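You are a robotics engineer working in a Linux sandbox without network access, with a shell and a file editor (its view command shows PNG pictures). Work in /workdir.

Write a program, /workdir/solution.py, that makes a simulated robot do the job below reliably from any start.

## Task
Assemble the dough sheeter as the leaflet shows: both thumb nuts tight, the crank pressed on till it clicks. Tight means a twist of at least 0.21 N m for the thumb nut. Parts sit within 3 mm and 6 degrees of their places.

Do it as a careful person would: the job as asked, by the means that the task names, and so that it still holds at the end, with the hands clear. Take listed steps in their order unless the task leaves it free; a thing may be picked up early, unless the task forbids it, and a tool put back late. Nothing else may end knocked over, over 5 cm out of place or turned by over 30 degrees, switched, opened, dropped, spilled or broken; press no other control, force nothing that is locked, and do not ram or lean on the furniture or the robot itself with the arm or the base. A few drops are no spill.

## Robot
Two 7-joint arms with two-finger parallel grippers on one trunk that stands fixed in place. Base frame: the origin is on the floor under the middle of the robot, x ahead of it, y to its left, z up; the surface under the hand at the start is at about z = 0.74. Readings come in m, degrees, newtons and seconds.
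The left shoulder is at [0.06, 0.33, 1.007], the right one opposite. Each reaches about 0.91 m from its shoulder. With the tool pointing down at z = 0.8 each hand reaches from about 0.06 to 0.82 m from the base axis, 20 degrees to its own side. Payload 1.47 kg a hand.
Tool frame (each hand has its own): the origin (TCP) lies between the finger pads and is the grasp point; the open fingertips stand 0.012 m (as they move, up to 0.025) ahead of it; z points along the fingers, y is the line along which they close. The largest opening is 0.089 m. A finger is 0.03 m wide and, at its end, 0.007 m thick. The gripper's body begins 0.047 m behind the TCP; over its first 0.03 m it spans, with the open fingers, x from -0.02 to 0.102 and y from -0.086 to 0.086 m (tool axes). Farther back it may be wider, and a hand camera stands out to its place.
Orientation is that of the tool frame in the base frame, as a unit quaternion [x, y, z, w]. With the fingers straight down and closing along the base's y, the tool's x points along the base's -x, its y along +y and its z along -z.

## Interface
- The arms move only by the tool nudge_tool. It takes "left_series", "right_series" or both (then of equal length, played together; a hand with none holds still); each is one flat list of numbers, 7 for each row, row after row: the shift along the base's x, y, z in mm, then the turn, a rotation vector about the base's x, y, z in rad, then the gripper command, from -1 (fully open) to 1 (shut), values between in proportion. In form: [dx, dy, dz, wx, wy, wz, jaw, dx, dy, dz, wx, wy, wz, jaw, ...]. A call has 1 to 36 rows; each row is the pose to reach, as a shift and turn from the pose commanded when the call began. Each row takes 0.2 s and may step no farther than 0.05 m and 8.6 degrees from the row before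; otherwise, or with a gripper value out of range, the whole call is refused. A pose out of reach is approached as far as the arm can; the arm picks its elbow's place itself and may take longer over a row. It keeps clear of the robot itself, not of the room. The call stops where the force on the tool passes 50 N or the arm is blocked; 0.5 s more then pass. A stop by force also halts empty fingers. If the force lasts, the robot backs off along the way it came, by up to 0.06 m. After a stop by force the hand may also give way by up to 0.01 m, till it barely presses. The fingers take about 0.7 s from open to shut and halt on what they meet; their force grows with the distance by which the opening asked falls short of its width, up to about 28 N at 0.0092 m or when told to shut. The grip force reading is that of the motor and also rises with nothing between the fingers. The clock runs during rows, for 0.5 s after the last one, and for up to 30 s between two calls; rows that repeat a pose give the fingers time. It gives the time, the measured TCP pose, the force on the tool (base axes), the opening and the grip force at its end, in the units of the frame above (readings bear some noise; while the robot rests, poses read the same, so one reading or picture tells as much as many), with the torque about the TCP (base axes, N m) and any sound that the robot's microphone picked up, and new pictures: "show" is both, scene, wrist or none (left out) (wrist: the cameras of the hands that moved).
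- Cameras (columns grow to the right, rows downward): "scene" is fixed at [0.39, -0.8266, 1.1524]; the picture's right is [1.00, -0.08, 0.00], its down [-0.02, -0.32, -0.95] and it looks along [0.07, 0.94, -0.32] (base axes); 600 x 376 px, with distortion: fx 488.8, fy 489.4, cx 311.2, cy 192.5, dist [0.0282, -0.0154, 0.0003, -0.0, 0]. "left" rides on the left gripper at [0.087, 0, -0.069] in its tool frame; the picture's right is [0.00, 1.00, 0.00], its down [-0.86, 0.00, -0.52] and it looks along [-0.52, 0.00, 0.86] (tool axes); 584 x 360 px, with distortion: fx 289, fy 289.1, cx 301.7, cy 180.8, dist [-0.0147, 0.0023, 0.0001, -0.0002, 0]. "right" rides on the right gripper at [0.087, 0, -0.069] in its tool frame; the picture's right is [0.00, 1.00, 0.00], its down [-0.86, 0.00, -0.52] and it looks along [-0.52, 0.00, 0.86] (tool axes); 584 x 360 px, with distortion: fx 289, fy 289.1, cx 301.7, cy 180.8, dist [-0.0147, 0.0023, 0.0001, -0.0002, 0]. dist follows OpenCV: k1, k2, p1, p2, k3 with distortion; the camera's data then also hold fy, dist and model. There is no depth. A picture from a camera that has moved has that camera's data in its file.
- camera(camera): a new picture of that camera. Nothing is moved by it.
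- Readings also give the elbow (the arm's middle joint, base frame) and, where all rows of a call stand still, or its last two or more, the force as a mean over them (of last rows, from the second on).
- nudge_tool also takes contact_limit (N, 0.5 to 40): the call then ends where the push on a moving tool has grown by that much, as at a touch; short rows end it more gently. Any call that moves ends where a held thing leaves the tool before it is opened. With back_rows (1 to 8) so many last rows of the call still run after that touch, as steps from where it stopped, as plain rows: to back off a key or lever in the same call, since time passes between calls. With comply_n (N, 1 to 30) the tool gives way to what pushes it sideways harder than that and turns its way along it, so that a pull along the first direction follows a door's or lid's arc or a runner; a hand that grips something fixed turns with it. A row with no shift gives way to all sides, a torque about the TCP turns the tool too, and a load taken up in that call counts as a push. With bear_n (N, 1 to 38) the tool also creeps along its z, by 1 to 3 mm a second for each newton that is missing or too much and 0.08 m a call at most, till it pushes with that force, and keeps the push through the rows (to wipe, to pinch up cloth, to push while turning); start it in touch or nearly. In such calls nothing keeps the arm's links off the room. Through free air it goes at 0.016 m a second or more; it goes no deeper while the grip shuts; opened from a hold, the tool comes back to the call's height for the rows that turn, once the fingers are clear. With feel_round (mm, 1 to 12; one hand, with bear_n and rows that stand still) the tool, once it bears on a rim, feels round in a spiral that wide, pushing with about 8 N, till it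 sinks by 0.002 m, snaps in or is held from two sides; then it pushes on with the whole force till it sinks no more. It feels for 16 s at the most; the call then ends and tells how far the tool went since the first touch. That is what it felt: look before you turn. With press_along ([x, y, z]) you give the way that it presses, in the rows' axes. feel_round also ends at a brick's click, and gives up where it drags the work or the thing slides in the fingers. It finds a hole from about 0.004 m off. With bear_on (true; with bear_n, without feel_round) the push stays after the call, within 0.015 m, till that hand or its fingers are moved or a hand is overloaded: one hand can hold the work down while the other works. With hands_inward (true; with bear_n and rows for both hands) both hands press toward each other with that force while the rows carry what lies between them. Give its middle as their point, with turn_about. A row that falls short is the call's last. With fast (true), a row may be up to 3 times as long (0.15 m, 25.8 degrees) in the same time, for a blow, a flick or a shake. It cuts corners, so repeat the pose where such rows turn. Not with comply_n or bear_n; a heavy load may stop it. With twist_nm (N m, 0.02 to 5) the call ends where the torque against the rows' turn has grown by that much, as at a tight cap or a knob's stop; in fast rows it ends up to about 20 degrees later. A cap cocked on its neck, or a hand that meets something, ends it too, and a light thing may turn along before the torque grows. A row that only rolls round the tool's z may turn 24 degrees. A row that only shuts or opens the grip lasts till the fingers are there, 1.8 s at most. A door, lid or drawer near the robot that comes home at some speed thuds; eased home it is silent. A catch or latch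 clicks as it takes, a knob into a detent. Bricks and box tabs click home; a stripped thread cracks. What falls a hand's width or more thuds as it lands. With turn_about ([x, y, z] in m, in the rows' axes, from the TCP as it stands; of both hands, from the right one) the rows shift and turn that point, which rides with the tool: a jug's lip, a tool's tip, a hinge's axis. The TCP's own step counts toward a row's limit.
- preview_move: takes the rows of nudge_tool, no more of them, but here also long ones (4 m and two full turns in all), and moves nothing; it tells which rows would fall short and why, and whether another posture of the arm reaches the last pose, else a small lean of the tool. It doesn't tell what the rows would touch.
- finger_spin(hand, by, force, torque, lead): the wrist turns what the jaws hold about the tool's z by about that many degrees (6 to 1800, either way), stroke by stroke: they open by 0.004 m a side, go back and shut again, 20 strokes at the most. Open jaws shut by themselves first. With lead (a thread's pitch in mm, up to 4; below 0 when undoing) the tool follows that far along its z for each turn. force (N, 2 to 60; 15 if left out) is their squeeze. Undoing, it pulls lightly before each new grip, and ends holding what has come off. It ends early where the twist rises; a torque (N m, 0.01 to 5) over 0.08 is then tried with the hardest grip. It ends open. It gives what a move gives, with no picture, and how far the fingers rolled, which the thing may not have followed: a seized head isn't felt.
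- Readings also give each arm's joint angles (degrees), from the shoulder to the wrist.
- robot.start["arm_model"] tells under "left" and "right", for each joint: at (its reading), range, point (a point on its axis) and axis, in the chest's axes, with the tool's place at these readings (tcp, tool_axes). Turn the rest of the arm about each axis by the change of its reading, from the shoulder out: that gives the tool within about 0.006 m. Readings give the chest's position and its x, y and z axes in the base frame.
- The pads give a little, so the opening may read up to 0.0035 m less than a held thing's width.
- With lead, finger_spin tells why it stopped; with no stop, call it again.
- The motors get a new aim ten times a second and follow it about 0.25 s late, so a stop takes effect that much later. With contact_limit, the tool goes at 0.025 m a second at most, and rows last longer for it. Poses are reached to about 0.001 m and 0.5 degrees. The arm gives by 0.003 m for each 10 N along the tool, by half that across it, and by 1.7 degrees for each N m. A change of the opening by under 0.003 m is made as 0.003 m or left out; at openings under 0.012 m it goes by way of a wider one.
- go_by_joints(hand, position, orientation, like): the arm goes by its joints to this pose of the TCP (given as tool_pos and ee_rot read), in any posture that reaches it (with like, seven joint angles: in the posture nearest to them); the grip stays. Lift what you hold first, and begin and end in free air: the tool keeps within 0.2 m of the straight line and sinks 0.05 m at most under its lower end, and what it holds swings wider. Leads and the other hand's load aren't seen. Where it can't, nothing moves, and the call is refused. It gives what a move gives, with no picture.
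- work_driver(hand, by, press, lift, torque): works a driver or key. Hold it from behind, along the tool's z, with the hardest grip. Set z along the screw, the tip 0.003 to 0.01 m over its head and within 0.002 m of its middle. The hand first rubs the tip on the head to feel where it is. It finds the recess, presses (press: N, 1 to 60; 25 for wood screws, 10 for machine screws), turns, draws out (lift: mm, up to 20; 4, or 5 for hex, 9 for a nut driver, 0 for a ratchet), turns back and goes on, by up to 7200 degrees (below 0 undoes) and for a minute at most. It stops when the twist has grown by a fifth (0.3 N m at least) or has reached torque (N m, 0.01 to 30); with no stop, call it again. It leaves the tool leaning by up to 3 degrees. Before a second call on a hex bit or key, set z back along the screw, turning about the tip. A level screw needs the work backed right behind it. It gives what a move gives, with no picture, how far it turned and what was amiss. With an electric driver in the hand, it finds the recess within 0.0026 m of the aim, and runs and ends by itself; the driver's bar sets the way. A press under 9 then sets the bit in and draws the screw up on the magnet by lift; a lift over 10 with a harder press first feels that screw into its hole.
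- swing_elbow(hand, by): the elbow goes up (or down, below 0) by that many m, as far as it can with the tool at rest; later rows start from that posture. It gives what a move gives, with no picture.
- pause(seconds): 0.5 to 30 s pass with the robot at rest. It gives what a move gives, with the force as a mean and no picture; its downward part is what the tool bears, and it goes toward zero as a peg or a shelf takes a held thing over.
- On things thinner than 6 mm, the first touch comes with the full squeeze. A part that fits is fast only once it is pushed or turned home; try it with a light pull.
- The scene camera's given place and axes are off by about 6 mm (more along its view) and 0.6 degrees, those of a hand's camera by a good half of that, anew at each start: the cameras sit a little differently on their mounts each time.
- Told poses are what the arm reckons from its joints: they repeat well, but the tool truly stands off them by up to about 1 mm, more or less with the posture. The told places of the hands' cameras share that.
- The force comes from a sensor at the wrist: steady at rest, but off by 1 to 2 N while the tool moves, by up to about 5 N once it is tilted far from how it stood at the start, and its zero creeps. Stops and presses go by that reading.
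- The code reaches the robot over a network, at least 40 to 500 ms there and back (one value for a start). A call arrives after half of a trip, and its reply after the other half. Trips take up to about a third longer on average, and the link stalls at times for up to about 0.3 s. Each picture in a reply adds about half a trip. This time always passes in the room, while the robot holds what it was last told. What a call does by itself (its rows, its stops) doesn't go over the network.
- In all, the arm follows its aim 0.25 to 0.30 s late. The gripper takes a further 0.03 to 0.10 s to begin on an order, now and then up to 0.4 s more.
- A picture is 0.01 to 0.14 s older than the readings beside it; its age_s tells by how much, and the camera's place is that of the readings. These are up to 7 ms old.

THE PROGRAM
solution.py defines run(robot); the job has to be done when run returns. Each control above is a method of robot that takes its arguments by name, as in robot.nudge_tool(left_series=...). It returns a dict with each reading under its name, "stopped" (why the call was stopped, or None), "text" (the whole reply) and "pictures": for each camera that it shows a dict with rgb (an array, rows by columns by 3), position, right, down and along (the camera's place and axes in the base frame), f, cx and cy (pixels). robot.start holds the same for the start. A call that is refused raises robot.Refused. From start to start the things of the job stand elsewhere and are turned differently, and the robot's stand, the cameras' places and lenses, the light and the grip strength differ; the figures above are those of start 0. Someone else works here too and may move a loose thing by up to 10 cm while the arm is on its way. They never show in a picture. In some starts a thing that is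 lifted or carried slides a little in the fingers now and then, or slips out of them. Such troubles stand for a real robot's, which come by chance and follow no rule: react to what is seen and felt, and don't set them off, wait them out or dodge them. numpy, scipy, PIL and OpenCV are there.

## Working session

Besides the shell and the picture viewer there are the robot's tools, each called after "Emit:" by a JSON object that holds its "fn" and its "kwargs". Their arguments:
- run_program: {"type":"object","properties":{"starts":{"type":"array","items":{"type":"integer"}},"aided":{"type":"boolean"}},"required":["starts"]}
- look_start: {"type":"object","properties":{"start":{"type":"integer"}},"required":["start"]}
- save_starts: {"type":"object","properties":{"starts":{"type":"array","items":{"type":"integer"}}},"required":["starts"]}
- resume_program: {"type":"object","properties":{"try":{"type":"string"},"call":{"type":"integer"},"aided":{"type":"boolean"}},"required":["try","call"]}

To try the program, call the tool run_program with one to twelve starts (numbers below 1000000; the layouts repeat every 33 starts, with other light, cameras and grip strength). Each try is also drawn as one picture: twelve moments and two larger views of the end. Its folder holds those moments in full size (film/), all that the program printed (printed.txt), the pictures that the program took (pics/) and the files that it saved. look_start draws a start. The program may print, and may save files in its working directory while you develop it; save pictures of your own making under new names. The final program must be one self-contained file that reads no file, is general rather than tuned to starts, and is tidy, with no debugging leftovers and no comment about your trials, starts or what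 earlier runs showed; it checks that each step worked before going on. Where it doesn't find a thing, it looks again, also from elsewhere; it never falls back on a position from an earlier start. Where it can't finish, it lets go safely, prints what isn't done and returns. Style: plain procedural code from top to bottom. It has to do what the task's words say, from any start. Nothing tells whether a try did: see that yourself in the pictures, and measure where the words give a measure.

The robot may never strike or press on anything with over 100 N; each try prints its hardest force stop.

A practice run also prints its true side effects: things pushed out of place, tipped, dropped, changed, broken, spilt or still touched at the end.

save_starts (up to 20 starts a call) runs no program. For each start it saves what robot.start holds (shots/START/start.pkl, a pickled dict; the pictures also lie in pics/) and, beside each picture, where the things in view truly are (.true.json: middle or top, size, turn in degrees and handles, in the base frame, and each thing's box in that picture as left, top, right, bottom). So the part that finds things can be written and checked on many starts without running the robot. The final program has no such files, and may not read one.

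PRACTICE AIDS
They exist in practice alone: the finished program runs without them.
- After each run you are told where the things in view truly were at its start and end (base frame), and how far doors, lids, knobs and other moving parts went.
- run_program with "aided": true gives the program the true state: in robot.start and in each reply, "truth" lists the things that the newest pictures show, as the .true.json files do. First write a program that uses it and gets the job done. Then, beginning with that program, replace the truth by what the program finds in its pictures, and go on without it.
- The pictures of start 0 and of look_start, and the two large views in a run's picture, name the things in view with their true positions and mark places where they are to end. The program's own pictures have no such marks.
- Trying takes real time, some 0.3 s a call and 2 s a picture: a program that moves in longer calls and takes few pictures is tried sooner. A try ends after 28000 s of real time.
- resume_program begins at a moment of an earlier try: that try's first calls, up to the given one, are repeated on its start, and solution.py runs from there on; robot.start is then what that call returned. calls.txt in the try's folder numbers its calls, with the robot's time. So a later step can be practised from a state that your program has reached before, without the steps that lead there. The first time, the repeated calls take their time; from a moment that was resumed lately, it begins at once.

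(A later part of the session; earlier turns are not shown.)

```bash
cd /workdir; mkdir -p dev/v28; cp dev/{geo,parts,arm,fit,room,see,plan,find,job,dbg}.py dev/v28/; cat dev/geo.py dev/parts.py dev/arm.py
```

```text
import functools

import cv2
import numpy as np
from scipy.optimize import least_squares
from scipy.spatial import ConvexHull, cKDTree
from scipy.spatial.transform import Rotation

# ----------------------------------------------------------------------------------------------------------------
# Poses (4 x 4 matrices, lengths in mm)
# ----------------------------------------------------------------------------------------------------------------

X, Y, Z = np.eye(3)


def pose(place=(0, 0, 0), turn=np.eye(3)):
    T = np.eye(4)
    T[:3, :3], T[:3, 3] = turn, place
    return T


def rot(axis, degrees):
    return Rotation.from_rotvec(unit(axis) * np.radians(degrees)).as_matrix()


def unit(v):
    v = np.asarray(v, float)
    return v / np.maximum(np.linalg.norm(v, axis=-1, keepdims=True), 1e-12)


def inverse(T):
    return pose(-T[:3, :3].T @ T[:3, 3], T[:3, :3].T)


def apply(T, points):
    return np.asarray(points, float) @ T[:3, :3].T + T[:3, 3]


def apply_each(poses, points):
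    """The points under each of many poses: poses by points by 3."""
    return points @ poses[:, :3, :3].transpose(0, 2, 1) + poses[:, None, :3, 3]


def shifted(T, by):
    return pose(T[:3, 3] + by, T[:3, :3])


def rotvec(turn):
    return Rotation.from_matrix(turn).as_rotvec()


def twisted(T, twist):
    """T shifted by twist[:3] and turned about its own origin by the rotation vector twist[3:]."""
    return pose(T[:3, 3] + twist[:3], Rotation.from_rotvec(twist[3:]).as_matrix() @ T[:3, :3])


def twist_between(A, B):
    return np.r_[B[:3, 3] - A[:3, 3], rotvec(B[:3, :3] @ A[:3, :3].T)]


def apart(A, B):
    """Distance in mm and angle in degrees between two poses."""
    twist = twist_between(A, B)
    return np.linalg.norm(twist[:3]), np.degrees(np.linalg.norm(twist[3:]))


def swing(a, b):
    """The shortest turn that takes direction a to direction b."""
    a, b = unit(a), unit(b)
    axis = np.cross(a, b)
    if np.linalg.norm(axis) < 1e-8:
        axis = np.cross(a, X if abs(a[0]) < 0.9 else Y)
    return rot(axis, np.degrees(np.arccos(np.clip(a @ b, -1, 1))))


# ----------------------------------------------------------------------------------------------------------------
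# Shapes: unions of convex pieces, with points along their edges for fitting them to pictures
# ----------------------------------------------------------------------------------------------------------------

def box(xs, ys, zs):
    return np.array([(x, y, z) for x in xs for y in ys for z in zs], float)


def circle(radius, z, at=(0, 0), sides=32):
    a = (np.arange(sides) + 0.5) * 2 * np.pi / sides
    return np.c_[at[0] + radius * np.cos(a), at[1] + radius * np.sin(a), np.full(sides, z)]


def lathe(profile, at=(0, 0), sides=32):
    return np.vstack([circle(radius, z, at, sides) for radius, z in profile])


def rectangle(half_x, half_y, z, at=(0, 0)):
    return np.array([(at[0] + i * half_x, at[1] + j * half_y, z) for i, j in ((1, 1), (-1, 1), (-1, -1), (1, -1))])


def along_line(a, b, step):
    count = max(1, round(np.linalg.norm(b - a) / step))
    return a + np.outer((np.arange(count) + 0.5) / count, b - a)


def skin(pieces, step):
    """Points about a step apart on the faces and edges of convex pieces."""
    points = []
    for piece in pieces:
        for a, b, c in piece[ConvexHull(piece).simplices]:
            a, b, c = min(((a, b, c), (b, c, a), (c, a, b)), key=lambda t: np.linalg.norm(t[1] - t[2]))
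            for share in np.linspace(0, 1, 2 + int(2 * max(np.linalg.norm(b - a), np.linalg.norm(c - a)) / step)):
                p, q = a + share * (b - a), a + share * (c - a)
                points.append(np.linspace(p, q, 2 + int(2 * np.linalg.norm(q - p) / step)))
    points = np.vstack([*pieces, *points])
    first = np.unique(np.round(points / step), axis=0, return_index=True)[1]
    return np.vstack([points[first], *[piece for piece in pieces if len(piece) <= 16]])


def depth_outside(shape, points):
    """How far points (in the shape's axes) lie outside it; negative inside."""
    heights = points @ shape["planes"][:, :3].T + shape["planes"][:, 3]
    return np.maximum.reduceat(heights, shape["starts"], axis=1).min(axis=1)


def make_shape(pieces, marks=(), step=2.0):
    """pieces: corner points of convex solids; marks: (closed outline, normal) of rims that lie in a face."""
    planes, starts, edges = [], [], []
    for piece in pieces:
        hull = ConvexHull(piece)
        starts.append(len(planes))
        planes += list(np.unique(hull.equations.round(5) + 0.0, axis=0))
        for i, others in enumerate(hull.neighbors):
            for k, j in enumerate(others):
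                n, m = hull.equations[i, :3], hull.equations[j, :3]
                if i < j and n @ m < 0.99999:
                    a, b = piece[np.delete(hull.simplices[i], k)]
                    edges += [(p, unit(b - a), n, m) for p in along_line(a, b, step)]
    shape = {"planes": np.array(planes), "starts": np.array(starts)}
    edges = np.array(edges)
    point, way, n = edges[:, 0], edges[:, 1], edges[:, 2]
    angles = (np.arange(36) + 0.5) * np.pi / 18
    filled = np.mean([depth_outside(shape, point + 0.2 * (np.cos(a) * n + np.sin(a) * np.cross(way, n))) < 1e-4
                      for a in angles], axis=0)
    rounded = (edges[:, 2] * edges[:, 3]).sum(axis=1) > 0.92
    keep = np.where(rounded, filled < 0.52, (abs(filled - 0.5) > 0.1) & (filled < 0.9))
    twins = cKDTree(point).query_pairs(0.05, output_type="ndarray")
    keep[twins[keep[twins[:, 0]], 1]] = False
    edges, rounded = edges[keep], rounded[keep]
    for outline, normal in marks:
        rim = [(p, unit(b - a), normal, normal) for a, b in zip(outline, np.roll(outline, 1, axis=0))
               for p in along_line(a, b, step)]
        edges, rounded = np.concatenate([edges, rim]), np.r_[rounded, np.zeros(len(rim), bool)]
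    corners = np.vstack(pieces)
    corners = corners[ConvexHull(corners).vertices]
    shape.update(edges=edges, rounded=rounded, corners=corners, pieces=pieces, step=step,
                 radius=np.linalg.norm(corners, axis=1).max())
    return shape


def ray_hits(shape, eye, points):
    """For the rays from eye to points (shape's axes): the share of the way at which each enters each piece."""
    planes, starts = shape["planes"].astype(np.float32), shape["starts"]
    at_eye = (planes[:, :3] @ eye + planes[:, 3] + 0.08).astype(np.float32)
    fall = (eye - points).astype(np.float32) @ planes[:, :3].T
    share = at_eye / np.where(abs(fall) < 1e-6, np.float32(1e-6), fall)
    enter = np.maximum.reduceat(np.where(fall > -1e-6, share, -np.inf), starts, axis=1)
    leave = np.minimum.reduceat(np.where(fall > -1e-6, np.inf, share), starts, axis=1)
    return np.where((enter < leave) & (leave > 0), enter, np.inf)


def hidden(eye, points, bodies):
    """Which points are covered, seen from eye, by the bodies (pairs of shape and pose)."""
    covered = np.zeros(len(points), bool)
    ways = unit(points - eye)
    for shape, T in bodies:
        centre = T[:3, 3] - eye
        near = ~covered & (centre @ centre - (ways @ centre) ** 2 < shape["radius"] ** 2)
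        if near.any():
            back = inverse(T)
            covered[near] = ray_hits(shape, apply(back, eye), apply(back, points[near])).min(axis=1) < 1
    return covered


# ----------------------------------------------------------------------------------------------------------------
# Pictures and the fitting of shapes to their edges
# ----------------------------------------------------------------------------------------------------------------

def make_view(picture):
    """A picture freed of its distortion, with its camera's told pose."""
    K = np.array([[picture["f"], 0, picture["cx"]], [0, picture.get("fy", picture["f"]), picture["cy"]], [0, 0, 1]])
    height, width = picture["rgb"].shape[:2]
    maps = cv2.initUndistortRectifyMap(K, np.array(picture.get("dist", np.zeros(5)), float), None, K,
                                       (width, height), cv2.CV_32FC1)
    image = cv2.remap(picture["rgb"].astype(np.float32), *maps, cv2.INTER_CUBIC, borderMode=cv2.BORDER_REPLICATE)
    axes = Rotation.from_matrix(np.c_[picture["right"], picture["down"], picture["along"]]).as_matrix()
    return {"image": cv2.GaussianBlur(np.clip(image, 0, 255), (0, 0), 0.6), "K": K,
            "eye": pose(1000 * np.array(picture["position"]), axes)}


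def project(view, points):
    local = (points - view["eye"][:3, 3]) @ view["eye"][:3, :3]
    depth = np.maximum(local[..., 2], 1e-3)
    return local[..., :2] / depth[..., None] * view["K"].diagonal()[:2] + view["K"][:2, 2], depth


def rays(view, pixels):
    flat = (np.asarray(pixels, float) - view["K"][:2, 2]) / view["K"].diagonal()[:2]
    return np.concatenate([flat, np.ones_like(flat[..., :1])], axis=-1) @ view["eye"][:3, :3].T


def on_level(view, pixels, z):
    ways, eye = rays(view, pixels), view["eye"][:3, 3]
    return eye + ways * (z - eye[2]) / np.minimum(ways[..., 2:], -1e-3)


def in_picture(view, pixels, rim=4):
    size = np.array(view["image"].shape[1::-1])
    return ((pixels > rim) & (pixels < size - 1 - rim)).all(axis=-1)


def sample(image, pixels):
    pixels = pixels.astype(np.float32)
    return cv2.remap(image, pixels[..., 0], pixels[..., 1], cv2.INTER_LINEAR, borderMode=cv2.BORDER_REPLICATE)


def seen_edges(view, shape, T, others=()):
    """Indices of the shape's edge points that show in the view."""
    eye, edges = view["eye"][:3, 3], shape["edges"]
    to_eye = apply(inverse(T), eye) - edges[:, 0]
    facing = np.einsum("nk,nfk->nf", to_eye, edges[:, 2:]) > 0
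    points = apply(T, edges[:, 0])
    pixels, depth = project(view, points)
    good = np.where(shape["rounded"], facing[:, 0] != facing[:, 1], True) & in_picture(view, pixels) & (depth > 20)
    good &= abs((unit(to_eye) * edges[:, 1]).sum(axis=1)) < 0.95
    index = np.flatnonzero(good)
    index = index[~hidden(eye, points[index], [(shape, T), *others])]
    if "covered" in view:
        column, row = pixels[index].round().astype(int).T
        index = index[~view["covered"][row, column]]
    return index


def edge_offsets(view, shape, T, index, reach):
    """For edge points: their places, the pixels gained per mm of shift, how far the picture's edge is, its worth."""
    points = apply(T, shape["edges"][index, 0])
    pixels, depth = project(view, points)
    tangent = unit(project(view, points + 0.1 * shape["edges"][index, 1] @ T[:3, :3].T)[0] - pixels)
    normal = tangent[:, ::-1] * (-1, 1)
    steps = np.arange(-np.ceil(reach) - 1.5, np.ceil(reach) + 1.6, 0.5)
    line = pixels[:, None] + steps[:, None] * normal[:, None]
    profile = sum(sample(view["image"], line + side * tangent[:, None]) for side in (-1, 0, 1)) / 3
    slope = np.linalg.norm(profile[:, 2:] - profile[:, :-2], axis=2)
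    noise = 1.5 + 0.035 * profile[:, 1:-1].mean(axis=2)
    strength = (slope ** 2 / (slope ** 2 + (2 * noise) ** 2))[:, 1:-1]
    peak = (slope[:, 1:-1] >= slope[:, 2:]) & (slope[:, 1:-1] > slope[:, :-2])
    merit = peak * strength * np.exp(-(steps[2:-2] / reach) ** 2)
    best, each = merit.argmax(axis=1), np.arange(len(index))
    before, top, after = (slope[each, best + k] for k in range(3))
    offset = steps[best + 2] + 0.25 * (after - before) / np.maximum(2 * top - before - after, 1e-6) * peak[each, best]
    scaled = normal * view["K"].diagonal()[:2]
    flat = (pixels - view["K"][:2, 2]) / view["K"].diagonal()[:2]
    gain = np.c_[scaled, -(scaled * flat).sum(axis=1)] / depth[:, None] @ view["eye"][:3, :3].T
    return points, gain, offset, (peak * strength)[each, best]
from geo import *

# ----------------------------------------------------------------------------------------------------------------
# The kit. Each part's axes are those of the frame once it is mounted: x across the rollers, y along them, z up.
# ----------------------------------------------------------------------------------------------------------------

POST_Y, POST_TOP, SILL, STUD_X, STUD_TOP = 85.0, 123.0, 40.0, 20.5, 147.0
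SOCKET_X, SOCKET_TOP, BRIDGE_THICK, BOARD_THICK = 59.5, 69.0, 8.0, 12.0
NUT_ON_STUD, NUT_DOWN = 146.2, 140.0
LYING = rot(X, -90)


def frame_shape():
    pieces, marks = [box((-84.3, 84.3), (-107.5, 107.5), (3, 13.8))], []
    for side in (-1, 1):
        y, x = POST_Y * side, SOCKET_X * side
        pieces.append(box((-28.2, 28.2), (y - 6.5, y + 6.5), (13.8, SILL)))
        for end in (-1, 1):
            pieces.append(box((12.9 * end, 28.2 * end), (y - 6.5, y + 6.5), (SILL, POST_TOP)))
            pieces.append(np.array([(a * end, y + b, c) for b in (-3.6, 3.6)
                                    for a, c in ((28.2, 13.8), (57.7, 13.8), (28.2, 59))]))
        pieces.append(lathe([(2.8, POST_TOP), (2.8, STUD_TOP - 1.5), (2, STUD_TOP - 0.5)], (STUD_X * side, y), 20))
        pieces.append(box((x - 14.8, x + 14.8), (-26.8, 26.8), (13.8, SOCKET_TOP)))
        marks.append((rectangle(8.8, 20.8, SOCKET_TOP, (x, 0)), Z))
    return make_shape(pieces, marks, 3.5)


def bearing_shape(height, groove_above, groove_below):
    top, pieces = height / 2, []
    angles = np.radians(np.linspace(-90, 90, 9))
    for pair in zip(angles[:-1], angles[1:]):
        pieces.append(np.array([(5.3 * np.sin(a), y, z) for a in pair for y in (-11.5, 11.5) for z in (
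            top - 5.3 * groove_above * np.cos(a), 5.3 * groove_below * np.cos(a) - top)]))
    for end in (-1, 1):
        pieces.append(box((5.3 * end, 12 * end), (-11.5, 11.5), (-top, top)))
        pieces += [box((12 * end, 17 * end), (7.4 * side, 11.5 * side), (-top, top)) for side in (-1, 1)]
    return make_shape(pieces, (), 2.0)


def roller_shape(with_pin):
    profiles = [[(18, -58.8), (18, 58.8)], [(7, -70), (7, 70)], [(4.2, -106 if with_pin else -100), (4.2, 100)]]
    profiles += [[(3, -121.5), (3, -106)]] * with_pin
    return make_shape([lathe(p, sides=40 if p[0][0] > 10 else 20) @ LYING.T for p in profiles], (), 4.0)


def plate_shape():
    walls = [box((-34.8, 34.8), (55.8 * side, 59.7 * side), (4.3, 21.3)) for side in (-1, 1)]
    return make_shape([box((-34.8, 34.8), (-59.7, 59.7), (0, 4.3)), box((-8, 8), (-20, 20), (-14, 0)), *walls], (), 3.5)


def bridge_shape():
    pieces = [box((-23, 23), (-70, 70), (0, BRIDGE_THICK)), lathe([(23, BRIDGE_THICK), (23, 20.8)], sides=40)]
    marks = [(circle(18.7, 20.8, sides=40), Z)]
    for side in (-1, 1):
        pieces.append(box((-29, 29), (70 * side, 100 * side), (0, BRIDGE_THICK)))
        marks.append((circle(3.7, BRIDGE_THICK, (STUD_X * side, POST_Y * side), 16), Z))
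    return make_shape(pieces, marks, 3.5)


def nut_shape():
    pieces = [lathe([(13.6, -3.2), (13.6, 8)]), lathe([(7.9, -8.5), (7.9, -3.2)], sides=24)]
    return make_shape(pieces, [(circle(3.2, 8, sides=12), Z), (circle(3.2, -8.5, sides=12), -Z)], 2.5)


def duster_shape():
    return make_shape([lathe([(18, -28.5), (18, 14.7)]), lathe([(18.7, 14.7), (18.7, 23.7), (14.2, 28.2)])], (), 3.5)


def crank_shape():
    """The origin is the mouth of the bore; the arm hangs down."""
    grip = lathe([(8, -70), (11, -66.5), (11, -26), (8, -22.5)], (0, 55)) @ LYING.T
    pieces = [lathe([(11, -23.7), (11, 0)]) @ LYING.T, box((-6.3, 6.3), (-22.5, -12.3), (-60, 0)), grip]
    return make_shape(pieces, [(circle(4.2, 0, sides=12) @ LYING.T, Y)], 2.5)


def board_shape():
    """The board that the frame is fixed to, with the wooden rests for rollers, bridge and plates."""
    pieces = [box((-180, 130), (-420, 420), (-BOARD_THICK, 0))]
    pieces += [box((x - 11, x + 11), (y - 5, y + 5), (0, 29)) for x in (19, 89) for y in (198, 362)]
    pieces += [box((71, 115), (y - 4, y + 4), (0, 8)) for y in (-350, -250)]
    pieces += [box((x - 15, x + 15), (-367, -313), (0, 16)) for x in (0, -105)]
    return make_shape(pieces, (), 6.0)


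def leaflet_shape():
    """The origin is the middle of the lower edge."""
    sheet = box((0, 3), (-210, 210), (0, 297)) @ rot(Y, 27).T
    border = np.array([(0, y, z) for y, z in ((-200, 10), (200, 10), (200, 287), (-200, 287))]) @ rot(Y, 27).T
    return make_shape([sheet + 1.5 * Z, box((3, 193), (-210, 210), (0, 2))], [(border + 1.5 * Z, rot(Y, 27) @ -X)], 8.0)


SHAPES = {
    "frame": frame_shape(), "bottom bearing": bearing_shape(18, 1, 0), "middle bearing": bearing_shape(40, 1, 1),
    "top bearing": bearing_shape(25, 0, 1), "white roller": roller_shape(False), "steel roller": roller_shape(True),
    "feed plate": plate_shape(), "top bridge": bridge_shape(), "thumb nut": nut_shape(),
    "flour duster": duster_shape(), "crank handle": crank_shape(),
    "column": make_shape([lathe([(62, 0), (62, 330)], sides=12)], (), 50.0),
    "board": board_shape(), "leaflet": leaflet_shape(),
}
SHAPES = {name: shape | {"name": name} for name, shape in SHAPES.items()}
# The colours of each shape's pieces; the last one goes for the rest.
PAINT = {
    "frame": ["blue"], "bottom bearing": ["brass"], "middle bearing": ["white"], "top bearing": ["dark"],
    "white roller": ["white", "steel"], "steel roller": ["steel"], "feed plate": ["steel"], "top bridge": ["blue"],
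    "thumb nut": ["dark"], "flour duster": ["flour", "steel"], "crank handle": ["steel", "steel", "red"],
    "column": ["white"], "board": ["wood"], "leaflet": ["print"],
}
# The directions that can point down when a part lies on a flat top.
RESTS = {name: [-Z] for name in SHAPES} | {name: [-Z, Z, X, -X, Y, -Y] for name in SHAPES if "bearing" in name} | {
    "thumb nut": [-Z, Z, X], "flour duster": [-Z, Z, X], "crank handle": [X, -X], "feed plate": [-Z, Z]}
# Turns after which a part looks nearly the same.
LOOKALIKES = {"bottom bearing": [pose(turn=rot(X, 180))], "top bearing": [pose(turn=rot(X, 180))],
              "thumb nut": [pose((0, 0, z), rot(X, 180)) for z in (0, 4.8)], "steel roller": [pose(turn=rot(Z, 180))],
              "flour duster": [pose((0, 0, z), rot(X, 180)) for z in (0, -13.8)]}


def middle_of(name):
    corners = SHAPES[name]["corners"]
    return (corners.min(axis=0) + corners.max(axis=0)) / 2


# ----------------------------------------------------------------------------------------------------------------
# The hand, in tool axes
# ----------------------------------------------------------------------------------------------------------------

OPEN, PAD_HALF, PAD_LENGTH = 89.0, 15.5, 38.0
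CAMERA = pose((87, 0, -69), np.c_[Y, unit((-0.8554, 0, -0.518)), unit((-0.518, 0, 0.8554))])
DOWN = np.diag([-1.0, 1.0, -1.0])


def fingertip(opening):
    """How far the fingertips stand ahead of the TCP."""
    return 55 * np.sqrt(1 - (0.6448 - (OPEN - opening) / 110) ** 2) - 30


def finger_pieces(opening):
    y, knuckle, tip, pieces = opening / 2, 54 + 0.38 * opening, fingertip(opening), []
    for side in (-1, 1):
        pieces.append(box((-PAD_HALF, PAD_HALF), (y * side, (y + 7) * side), (tip - PAD_LENGTH, tip)))
        pieces.append(box((-9, 9), ((y + 6) * side, (y + 13) * side), (tip - 40, tip - 10)))
        pieces.append(np.array([(x, b * side, c) for x in (-14, 14) for b, c in (
            (y + 2, tip - 38), (y + 17, tip - 38), (y + 17, tip - 50), (28, -72), (13, -72))]))
        pieces.append(np.array([(x, b * side, c) for x in (-8, 8) for b, c in (
            (y + 15, tip - 39), (knuckle, tip - 62), (knuckle, tip - 80), (40, -88), (y + 10, tip - 50))]))
    return pieces


BODY_PIECES = [
    np.vstack([rectangle(22, 45, -47), rectangle(33, 50, -90), rectangle(38, 48, -155)]),
    box((-58, -30), (-17, 17), (-120, -82)),
    np.array([(x, y, z) for y in (-13, 13) for x, z in ((98, -65), (112, -85), (90, -99), (72, -78))]),
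    np.array([(x, y, z) for y in (-6, 6) for x, z in ((80, -84), (86, -95), (35, -114), (35, -128))]),
    lathe([(42, -155), (52, -170), (55, -295)], sides=10),
]


@functools.cache
def finger_points(opening):
    pieces = finger_pieces(opening)
    return np.vstack([skin(pieces[0::4], 3.5), skin([p for k, p in enumerate(pieces) if k % 4], 6.0)])


BODY_POINTS = np.vstack([skin(BODY_PIECES[:-1], 9.0), skin(BODY_PIECES[-1:], 18.0)])
# The room that the wrist may take up, on whichever side of the hand it lies.
WRIST_POINTS = skin([lathe([(125, -205), (125, -290)], sides=12)], 25.0)
HAND_OUTLINE = np.vstack([*finger_pieces(OPEN), *BODY_PIECES])
HAND_OUTLINE = HAND_OUTLINE[ConvexHull(HAND_OUTLINE).vertices]
from parts import *

# ----------------------------------------------------------------------------------------------------------------
# The arms: readings, kinematics and moves
# ----------------------------------------------------------------------------------------------------------------

HANDS, SIDES = ("left", "right"), {"left": 1, "right": -1}
arms = {}
world = {"clicked": False, "bumped": False, "wall": 550.0, "misses": []}


def note(reply):
    for hand, arm in arms.items():
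        arm["tool"] = pose(1000 * np.array(reply[hand + "_tool_pos"]),
                           Rotation.from_quat(reply[hand + "_ee_rot"]).as_matrix())
        arm["opening"] = 1000 * reply[hand + "_grip_width"]
        arm["force"] = np.array(reply[hand + "_force"])
        arm["elbow"] = 1000 * np.array(reply[hand + "_elbow"])
        arm["joints"] = np.array(reply[hand + "_joint angles"])
    world["clicked"] |= any("heard:" in words and "snap" in words for words in reply.get("text", "").splitlines())
    return reply


def set_up_arms(robot):
    world["robot"] = robot
    chest = pose(1000 * np.array(robot.start["chest position"]), np.array(robot.start["chest axes"]).T)
    for hand in HANDS:
        model = robot.start["arm_model"][hand]
        tool_axes = Rotation.from_matrix(np.array(model["tool_axes"]).T).as_matrix()
        arms[hand] = {"at": np.array(model["at"]), "range": np.array(model["range"]),
                      "points": apply(chest, 1000 * np.array(model["point"])),
                      "axes": unit(model["axis"]) @ chest[:3, :3].T,
                      "tool at": chest @ pose(1000 * np.array(model["tcp"]), tool_axes),
                      "mount": np.eye(4), "held": None}
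    note(robot.start)
    for arm in arms.values():
        arm["aim"], arm["asked"] = arm["tool"], arm["opening"]


def forward(arm, joints):
    """Tool turns and places, and the joints' axes and points, for rows of joint angles."""
    turn, place = np.tile(np.eye(3), (len(joints), 1, 1)), np.zeros((len(joints), 3))
    axes, points = [], []
    for angle, axis, point in zip(np.radians(joints - arm["at"]).T, arm["axes"], arm["points"]):
        axes.append(turn @ axis)
        points.append(turn @ point + place)
        cross = np.cross(np.eye(3), axis)
        turn = turn @ (np.eye(3) + np.sin(angle)[:, None, None] * cross
                       + (1 - np.cos(angle))[:, None, None] * (cross @ cross))
        place = points[-1] - turn @ point
    return (turn @ arm["tool at"][:3, :3], turn @ arm["tool at"][:3, 3] + place,
            np.stack(axes, axis=1), np.stack(points, axis=1))


def postures(hand, tools):
    """Elbow-up joint angles for tool poses, and their ease: about the degrees left to the nearest limit."""
    arm, tools = arms[hand], np.asarray(tools).reshape(-1, 4, 4)
    wrist = tools[:, :3, 3] - 245 * tools[:, :3, 2] - arm["points"][0]
    joints = np.tile([0.0, 0, 0, 100, 0, 75, 0], (len(tools), 1))
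    joints[:, 0] = np.degrees(np.arctan2(wrist[:, 1], wrist[:, 0])) * arm["axes"][0, 2]
    turn, _, axes, _ = forward(arm, joints)
    joints[:, 6] = np.degrees(np.arctan2((np.cross(turn[:, :, 1], tools[:, :3, 1]) * axes[:, 6]).sum(axis=1),
                                         (turn[:, :, 1] * tools[:, :3, 1]).sum(axis=1)))
    for _ in range(22):
        turn, place, axes, points = forward(arm, joints)
        miss = np.c_[(tools[:, :3, 3] - place) / 300, rotvec(tools[:, :3, :3] @ turn.transpose(0, 2, 1))]
        jacobian = np.concatenate([np.cross(axes, place[:, None] - points) / 300, axes], axis=2)
        jacobian[:, 2] = 0
        step = jacobian @ np.linalg.solve(jacobian.transpose(0, 2, 1) @ jacobian + 0.002 * np.eye(6), miss[..., None])
        joints += np.degrees(step[..., 0] / np.maximum(1, abs(step).max(axis=1) / 0.4))
    joints[:, 6] = (joints[:, 6] + 180) % 360 - 180
    low, high = arm["range"].T.copy()
    low[3], high[3], low[4], high[4], low[5], high[5] = 28, 176, -100, 100, 2, 165
    ease = np.minimum(joints - low, high - joints).min(axis=1)
    return joints, np.where(np.linalg.norm(miss, axis=1) < 0.005, ease, -90)


def line(start, end, step=35.0, turn_step=8.0):
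    """Poses in even steps from start (left out) to end."""
    distance, angle = apart(start, end)
    count = int(max(1, np.ceil(distance / step), np.ceil(angle / turn_step)))
    return [twisted(start, twist_between(start, end) * k / count) for k in range(1, count + 1)]


def rows_for(hand, path):
    arm = arms[hand]
    jaw = float(np.clip(1 - 2 * arm["asked"] / OPEN, -1, 1))
    return [float(value) for T in path for value in (*twist_between(arm["aim"], T), jaw)]


def play(hand, path, **options):
    """Sends the hand along a list of poses; returns the last reply, which tells of any stop."""
    arm, first = arms[hand], 0
    while first < len(path):
        part, start = path[first:first + 36], arm["aim"]
        swept = np.cumsum([apart(a, b)[1] for a, b in zip([start] + part, part)])
        part = part[:np.count_nonzero(swept < 170)]
        reply = note(world["robot"].nudge_tool(**{hand + "_series": rows_for(hand, part)}, **options))
        arm["aim"], first = part[-1], first + len(part)
        if "on the row's line" in reply["text"]:
            way = unit(part[-1][:3, 3] - start[:3, 3])
            arm["aim"] = shifted(part[-1], way * (way @ (arm["tool"][:3, 3] - part[-1][:3, 3])))
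        elif reply["stopped"]:
            arm["aim"] = arm["tool"]
        if reply["stopped"]:
            break
    return reply


def move(hand, to, step=35.0, rest=0, **options):
    return play(hand, line(arms[hand]["aim"], to, step) + [to] * rest, **options)


def set_jaws(hand, opening):
    arms[hand]["asked"] = opening
    return play(hand, [arms[hand]["aim"]] * 2)


def bear(hand, way, rows, **options):
    """Pushes in a direction with a set force, for so many rows."""
    arm = arms[hand]
    note(world["robot"].nudge_tool(**{hand + "_series": rows_for(hand, [arm["aim"]] * rows)}, **options,
                                   press_along=[float(value) for value in way]))
    arm["aim"] = arm["tool"]


def heading(hand, T, last_joint):
    """The direction in which the camera stands off the TCP, in degrees, counting whole turns as the wrist does."""
    arm = arms[hand]
    outward = T[:3, 3] - 245 * T[:3, 2] - arm["points"][0]
    side = swing(T[:3, 2], -Z) @ T[:3, 0]
    rough = np.degrees(np.arctan2(outward[1], outward[0])) - last_joint * arm["axes"][6] @ arm["tool at"][:3, 2]
    return rough + (np.degrees(np.arctan2(side[1], side[0])) - rough + 180) % 360 - 180


def route(hand, start, end, step=30.0):
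    """Poses from start to end along which the wrist rolls the way round that its last joint allows."""
    lean, end_lean = (rotvec(swing(-Z, T[:3, 2])) for T in (start, end))
    level = swing(start[:3, 2], -Z) @ start[:3, :3]
    roll = heading(hand, end, postures(hand, end)[0][0, 6]) - heading(hand, start, arms[hand]["joints"][6])
    shift, turn = end[:3, 3] - start[:3, 3], abs(roll) + np.degrees(np.linalg.norm(end_lean - lean))
    count = int(max(1, np.ceil(np.linalg.norm(shift) / step), np.ceil(turn / 8)))
    return [pose(start[:3, 3] + share * shift,
                 Rotation.from_rotvec(lean + share * (end_lean - lean)).as_matrix() @ rot(Z, share * roll) @ level)
            for share in np.linspace(0, 1, count + 1)]


def look(hand):
    arm = arms[hand]
    view = make_view(world["robot"].camera(camera=hand)["pictures"][hand])
    told = arm["tool"] @ CAMERA
    view.update(hand=hand, told=told, eye=told @ arm["mount"], tool=arm["tool"], opening=arm["opening"])
    view["covered"] = finger_mask(view)
    return view


def finger_mask(view):
    mask = np.zeros(view["image"].shape[:2], np.uint8)
    for piece in finger_pieces(view["opening"]):
        pixels = np.clip(project(view, apply(view["tool"], piece))[0], -3000, 3000)
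        cv2.fillConvexPoly(mask, cv2.convexHull(pixels.round().astype(np.int32)), 1)
    return cv2.dilate(mask, np.ones((7, 7))) > 0
```

```bash
cd /workdir; cat dev/fit.py dev/room.py
```

```text
from arm import *

# ----------------------------------------------------------------------------------------------------------------
# Fitting poses to pictures
# ----------------------------------------------------------------------------------------------------------------


def spread(mm, degrees):
    """The weight of a belief in a pose that is good to so many mm and degrees (one figure or one for each axis)."""
    return np.diag(1 / np.r_[np.ones(3) * mm, np.ones(3) * np.radians(degrees)] ** 2)


def edge_terms(view, shape, T, index, reach):
    points, gain, offset, strength = edge_offsets(view, shape, T, index, reach)
    return points, gain, offset, strength / (1 + (2.5 * offset / reach) ** 2) ** 2


def fit(shape, T, views, reaches, belief, others=()):
    """Moves a shape from pose T till its edges lie on those of the views. Returns the pose and the share that do."""
    start, share = T, 0.0
    for k, reach in enumerate(reaches):
        if k % 2 == 0:
            seen = [(view, index) for view in views if len(index := seen_edges(view, shape, T, others)) > 4]
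        if not seen:
            return T, 0.0
        H, b, found = belief.copy(), -belief @ twist_between(start, T), []
        for view, index in seen:
            points, gain, offset, weight = edge_terms(view, shape, T, index, reach)
            J = np.c_[gain, np.cross(points - T[:3, 3], gain)]
            H, b = H + J.T @ (J * weight[:, None]) / reach, b + J.T @ (weight * offset) / reach
            found.append(weight)
        T, share = twisted(T, np.linalg.solve(H, b)), np.concatenate(found).mean()
    return T, share


def calibrate(hand, views, sightings):
    """Finds how the hand's camera really sits on its mount, and the frame's pose, from where each view shows it."""
    shape, count, start = SHAPES["frame"], len(views), sightings[0]
    mount, frame = np.zeros(6), pose(start[:3, 3], swing(start[:3, 2], Z) @ start[:3, :3])
    slips = np.array([twist_between(view["told"], frame @ inverse(T) @ view["eye"])
                      for view, T in zip(views, sightings)])
    beliefs = [spread((3, 3, 6), 0.5), spread(20, (0.1, 0.1, 5))] + [spread(0.4, 0.08)] * count
    start = frame
    for reach in (4, 4, 3, 3, 2, 2, 1.5, 1.5):
        H, b = np.zeros((12 + 6 * count,) * 2), np.zeros(12 + 6 * count)
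        for k, (belief, value) in enumerate(zip(beliefs, [mount, twist_between(start, frame), *slips])):
            H[6 * k:6 * k + 6, 6 * k:6 * k + 6], b[6 * k:6 * k + 6] = belief, -belief @ value
        for k, view in enumerate(views):
            view["eye"] = twisted(view["told"] @ twisted(np.eye(4), mount), slips[k])
            points, gain, offset, weight = edge_terms(view, shape, frame, seen_edges(view, shape, frame), reach)
            lever, axes = np.cross(points - view["eye"][:3, 3], gain), view["told"][:3, :3]
            J = np.c_[-gain @ axes, -lever @ axes, gain, np.cross(points - frame[:3, 3], gain), -gain, -lever]
            columns = np.r_[:12, 12 + 6 * k:18 + 6 * k]
            H[np.ix_(columns, columns)] += J.T @ (J * weight[:, None]) / reach ** 2
            b[columns] += J.T @ (weight * offset) / reach ** 2
        step = np.linalg.solve(H, b)
        mount, frame, slips = mount + step[:6], twisted(frame, step[6:12]), slips + step[12:].reshape(count, 6)
    arms[hand]["mount"] = twisted(np.eye(4), mount)
    for view in views:
        view["eye"] = view["told"] @ arms[hand]["mount"]
    return frame, abs(slips * (1, 1, 1, 250, 250, 250)).max()


def looking_at(target, turn, pitch, distance):
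    """The tool pose whose camera looks at a point: turned about z from ahead, pitched up from straight down."""
    axes = rot(Z, turn) @ rot(Y, 31.2 - pitch) @ DOWN
    return pose(target - axes @ (CAMERA[:3, 3] + distance * CAMERA[:3, 2]), axes)
from fit import *

# ----------------------------------------------------------------------------------------------------------------
# The room: what stands where, how high it is, and the way over it
# ----------------------------------------------------------------------------------------------------------------

TABLE, MAP_CORNER, MAP_SIZE = 740.0, np.array([-100, -850]), np.array([1400, 1700])
WALL_Y, ELBOW_BULK = 620.0, 145.0
things = []


def board_level():
    return world["frame"][2, 3] if "frame" in world else TABLE + BOARD_THICK


def pose_of(thing):
    return world["frame"] @ thing["seat"] if thing["state"] == "mounted" else thing["pose"]


def centre_of(thing):
    return apply(pose_of(thing), middle_of(thing["name"]))


def bodies(*left_out):
    """Shapes and poses of all that is known to stand in the room."""
    known = [(SHAPES["column"], pose((*arm["points"][0, :2], TABLE))) for arm in arms.values()]
    known += [(SHAPES[name], world[key]) for name, key in (("board", "frame"), ("frame", "frame"),
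                                                          ("leaflet", "leaflet")) if key in world]
    return known + [(SHAPES[thing["name"]], pose_of(thing)) for thing in things
                    if thing["state"] != "held" and not any(thing is other for other in left_out)]


def relief(known):
    """Maps of the heights in the room, one cell for each mm, with all things made wider by so many mm."""
    heights = np.full(MAP_SIZE, board_level() - BOARD_THICK, np.float32)
    for shape, T in known:
        for piece, planes in zip(shape["pieces"], np.split(shape["planes"], shape["starts"][1:])):
            corners = apply(T, piece)[:, :2] - MAP_CORNER
            low, high = (np.clip(v, 0, MAP_SIZE).astype(int) for v in (corners.min(axis=0), corners.max(axis=0) + 2))
            x, y = (np.arange(low[k], high[k]) + MAP_CORNER[k] - T[k, 3] for k in (0, 1))
            normals = planes[:, :3] @ T[:3, :3].T
            upward = np.where(abs(normals[:, 2]) < 1e-5, 1e-5, normals[:, 2])
            z = T[2, 3] - (planes[:, 3] + x[:, None, None] * normals[:, 0] + y[:, None] * normals[:, 1]) / upward
            top, bottom = z[..., upward > 0].min(axis=2), z[..., upward < 0].max(axis=2)
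            cells = heights[low[0]:high[0], low[1]:high[1]]
            cells[:] = np.where(bottom <= top, np.maximum(cells, top), cells)
    maps = {0: heights}
    for width, before in ((1, 0), (3, 1), (6, 3)):
        maps[width] = cv2.dilate(maps[before], cv2.getStructuringElement(cv2.MORPH_ELLIPSE,
                                                                        (2 * (width - before) + 1,) * 2))
    maps[18] = cv2.dilate(maps[6], np.ones((23, 23)))
    return maps


def height_at(heights, points):
    i, j = (np.clip(points[..., k] - (MAP_CORNER[k] - 0.5), 0, MAP_SIZE[k] - 1).astype(np.int32) for k in (0, 1))
    return heights.ravel()[i * MAP_SIZE[1] + j]


def headroom(heights, poses, points):
    """For each pose: the least height of the points, which ride with it, over the map."""
    poses, least = np.asarray(poses, np.float32).reshape(-1, 4, 4), [np.zeros(0)]
    for first in range(0, len(poses), 100):
        placed = apply_each(poses[first:first + 100], points.astype(np.float32))
        least.append((placed[..., 2] - height_at(heights, placed)).min(axis=1))
    return np.concatenate(least)


@functools.cache
def hand_cloud(openings):
    """Points on the hand as its fingers go between two openings: a few corners, the fingers, and the body."""
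    corners = np.vstack([*finger_pieces(openings[0])[0::4], *finger_pieces(openings[1])[3::4], *BODY_PIECES[:3]])
    return corners, np.vstack([finger_points(opening) for opening in openings]), BODY_POINTS


def lifts_needed(maps, tools, openings, most):
    """How far the hand must be raised from each pose to clear the room by a small, a fair and a wide margin."""
    corners, fingers, body = hand_cloud(tuple(round(opening) for opening in openings))
    lifts, free = np.full((len(tools), 3), np.inf), np.flatnonzero(headroom(maps[1], tools, corners) > 1.2 - most)
    for k, (finger_gap, body_gap) in enumerate(((1, 3), (3, 6), (6, 18))):
        need = np.maximum(1.2 - headroom(maps[finger_gap], tools[free], fingers),
                          min(body_gap, 8) - headroom(maps[body_gap], tools[free], body))
        free, need = free[need <= most], need[need <= most]
        lifts[free, k] = np.maximum(need, 0)
    return lifts


def reach(hand, tools):
    """Joint angles and ease for tool poses; no ease where the arm comes near the wall, the frame or the other arm."""
    tools = np.asarray(tools).reshape(-1, 4, 4)
    outline, (joints, ease) = apply_each(tools, HAND_OUTLINE), postures(hand, tools)
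    _, _, axes, points = forward(arms[hand], joints)
    to_elbow = axes[:, 4] * ((points[:, 3] - points[:, 4]) * axes[:, 4]).sum(axis=1, keepdims=True)
    forearm = points[:, 4, None] + np.linspace(0, 1, 5)[:, None] * to_elbow[:, None]
    other, frame = arms[HANDS[hand == "left"]]["points"][0], world["frame"][:3, 3]
    clear = (outline[..., 1].max(axis=1) < world["wall"] - 30) & ((outline[..., 1] * SIDES[hand]).min(axis=1) > -330)
    clear &= np.maximum(forearm[:, 0, 1] + 125, points[:, 3, 1] + ELBOW_BULK + 15) < world["wall"]
    clear &= np.linalg.norm(np.maximum(abs(forearm - frame) - (60, 100, 150), 0), axis=2).min(axis=1) > 95
    for near, least in ((outline, 92), (forearm, 170)):
        ease = np.minimum(ease, 0.6 * (np.linalg.norm((near - other)[..., :2], axis=2).min(axis=1) - least))
    return joints, np.where(clear, ease, -90)


def safe_heights():
    """The map for moves in free air: loose things may have been put anywhere, and after a bump the frame too."""
    return np.maximum(relief(bodies())[18], board_level() + (185 if world["bumped"] else 55))


def hand_points(hand):
    """Points on the hand with what it holds, or else on its fingers all along their way to the opening asked."""
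    arm = arms[hand]
    openings = [arm["opening"]] if arm["held"] else np.linspace(arm["opening"], arm["asked"], 3)
    points = [BODY_POINTS, WRIST_POINTS, *(finger_points(opening) for opening in {round(mm) for mm in openings})]
    if arm["held"]:
        points.append(apply(arm["in hand"], SHAPES[arm["held"]["name"]]["edges"][:, 0]))
    return np.vstack(points)


def eased(values, slope):
    """The least values that are no lower than these and change by no more than the slope from one to the next."""
    index = np.arange(len(values))
    return (values - slope * abs(index[:, None] - index)).max(axis=1)


def way_over(hand, to):
    """Poses that lead up, over all that is in the way, and down to a pose."""
    start = arms[hand]["aim"]
    across = np.array(route(hand, start, to))
    too_far = apply_each(across, HAND_OUTLINE)[..., 1].max(axis=1) - (world["wall"] - 30)
    across[1:-1, 1, 3] -= eased(too_far, 12)[1:-1].clip(0)
    z = across[:, 2, 3] + np.maximum(0, 12 - headroom(safe_heights(), across, hand_points(hand)))
    z = np.max([z, np.r_[z[1:], z[-1]], np.r_[z[0], z[:-1]]], axis=0)
    z = np.minimum(np.maximum.accumulate(z), np.maximum.accumulate(z[::-1])[::-1])
    across[:, 2, 3] = eased(z, 30)
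    rise = line(start, across[0]) * bool(across[0, 2, 3] > start[2, 3] + 1)
    fall = line(across[-1], to) * bool(across[-1, 2, 3] > to[2, 3] + 1)
    return rise, list(across), fall


def falls_short(hand, path):
    path = [path[k] for k in np.unique(np.linspace(0, len(path) - 1, 30).astype(int))]
    swept = np.cumsum([apart(a, b)[1] for a, b in zip([arms[hand]["aim"]] + path, path)])
    rows = rows_for(hand, path[:np.count_nonzero(swept < 170)])
    return "fall short" in world["robot"].preview_move(**{hand + "_series": rows})["text"]


def by_joints(hand, to):
    """Takes the hand to a pose in the elbow-up posture; near the wall, the elbow leans away from it."""
    arm, like = arms[hand], postures(hand, to)[0][0]
    if world["wall"] - arm["points"][0, 1] < 330:
        like[[0, 2]] += (-22, 22)
    try:
        note(world["robot"].go_by_joints(hand=hand, position=list(to[:3, 3] / 1000), like=list(like),
                                         orientation=list(Rotation.from_matrix(to[:3, :3]).as_quat())))
        arm["aim"] = arm["tool"]
    except world["robot"].Refused:
        raise_elbow(hand)


def straighten(hand):
    """Brings the arm back to its elbow-up posture, with the hand upright and high above where it is."""
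    arm = arms[hand]
    outward = arm["tool"][:2, 3] - arm["points"][0, :2]
    place = arm["points"][0, :2] + unit(outward) * np.clip(np.linalg.norm(outward), 300, 480)
    place[1] = min(place[1], world["wall"] - 280)
    high = shifted(arm["aim"], Z * max(0, 1080 - arm["aim"][2, 3]))
    glide(hand, line(arm["aim"], high) + line(high, shifted(high, Y * min(0, world["wall"] - 280 - high[1, 3]))))
    by_joints(hand, pose((*place, 1100), rot(Z, np.degrees(np.arctan2(outward[1], outward[0])) + 180) @ DOWN))


def raise_elbow(hand):
    """Swings the elbow back over the line from shoulder to wrist, where it has drifted to one side."""
    arm = arms[hand]
    outward = arm["tool"][:3, 3] - 245 * arm["tool"][:3, 2] - arm["points"][0]
    if abs(unit(np.cross(outward, Z)) @ (arm["elbow"] - arm["points"][0])) > 70:
        try:
            note(world["robot"].swing_elbow(hand=hand, by=0.15))
        except world["robot"].Refused:
            pass


def glide(hand, path):
    """Plays a path through free air in stretches so short that the elbow can't drift against the wall."""
    arm, reply = arms[hand], {"stopped": None}
    while path and not reply["stopped"]:
        if world["wall"] - arm["elbow"][1] < ELBOW_BULK + 25:
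            here = arm["aim"]
            move(hand, shifted(here, 50 * Z))
            by_joints(hand, arm["aim"])
            move(hand, here)
        room = world["wall"] - arm["elbow"][1] - ELBOW_BULK
        if room < -10:
            return {"stopped": "the elbow is at the wall"}
        count = max(2, int(room / (13 + abs(arm["joints"][2]) / 4)))
        reply, path = play(hand, path[:count]), path[count:]
    return reply


def travel(hand, to, rest=1):
    """Takes the hand, and what it holds, through free air to a pose. Tells whether it got there."""
    arm = arms[hand]
    raise_elbow(hand)
    for attempt in range(2):
        rise, across, fall = way_over(hand, to)
        joints, ease = postures(hand, arm["aim"])
        off = abs(joints[0] - arm["joints"])
        contorted = (ease[0] > 0 and off[[1, 3, 5]].max() > 45) or off[2] > 65
        if attempt == 0 and (contorted or falls_short(hand, rise + across + fall)):
            straighten(hand)
            continue
        reply = glide(hand, rise + across + [across[-1]] * (1 if fall else rest))
        if fall and not reply["stopped"] and apart(arm["aim"], arm["tool"])[0] < 8:
            reply = play(hand, fall + [to] * rest, contact_limit=8)
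        distance, angle = apart(to, arm["tool"])
        arm["aim"] = twisted(arm["aim"], twist_between(arm["aim"], arm["tool"]) * (1 if distance > 3 else 0.25))
        if reply["stopped"]:
            world["bumped"] |= "left the tool" not in reply["stopped"]
            return False
        if distance < 3 and angle < 1.5:
            return True
        if distance < 8 and angle < 4:
            return not move(hand, to, rest=1)["stopped"]
    return False


def park(hand):
    to = pose((330, min(480 * SIDES[hand], world["wall"] - 190), 1090), rot(Z, 180) @ DOWN)
    return apart(to, arms[hand]["tool"])[0] < 20 or travel(hand, to, rest=0)


def take_turn(hand):
    """Gets the other hand out of this one's way."""
    park(HANDS[hand == "left"])
    world["turn"] = hand


def core_of(thing):
    """Some points inside a thing, by which to tell whether it is in sight."""
    corners = SHAPES[thing["name"]]["corners"]
    return apply(pose_of(thing), 0.6 * corners[::1 + len(corners) // 24] + 0.4 * middle_of(thing["name"]))


def look_at(hand, target, distance, pitch, earlier=(), thing=None):
    """A picture of a point, from where the hand gets to easily and at an angle to the earlier views; or None."""
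    arm = arms[hand]
    choices = np.array([(turn, pitch + tip, distance + extra) for turn in range(0, 360, 15)
                        for tip in (-30, -15, 0, 15) for extra in (0, 40, 90)])
    tools = np.array([looking_at(target, *choice) for choice in choices])
    joints, ease = reach(hand, tools)
    eyes = (tools @ CAMERA)[:, :3, 3]
    cost = (abs(joints[:, 6] - arm["joints"][6]) / 150 + abs(choices[:, 1] - pitch) / 20
            + (choices[:, 2] - distance) / 40 + np.maximum(0, 30 - ease) / 15)
    for view in earlier:
        angle = np.degrees(np.arccos(np.clip(unit(eyes - target) @ unit(view["eye"][:3, 3] - target), -1, 1)))
        cost += np.maximum(0, 48 - angle) / 6
    usable = np.flatnonzero(ease > 10)
    points = np.vstack([finger_points(89), BODY_POINTS, WRIST_POINTS])
    usable = usable[headroom(safe_heights(), tools[usable], points) > 12]
    if thing:
        core, known = core_of(thing), bodies(thing)
        cost[usable] += [8 * hidden(eyes[k], core, known).mean() for k in usable]
    arm["asked"] = arm["asked"] if arm["held"] else OPEN
    for k in usable[np.argsort(cost[usable])][:3]:
        if travel(hand, tools[k], rest=2):
            return look(hand)
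    return None
```

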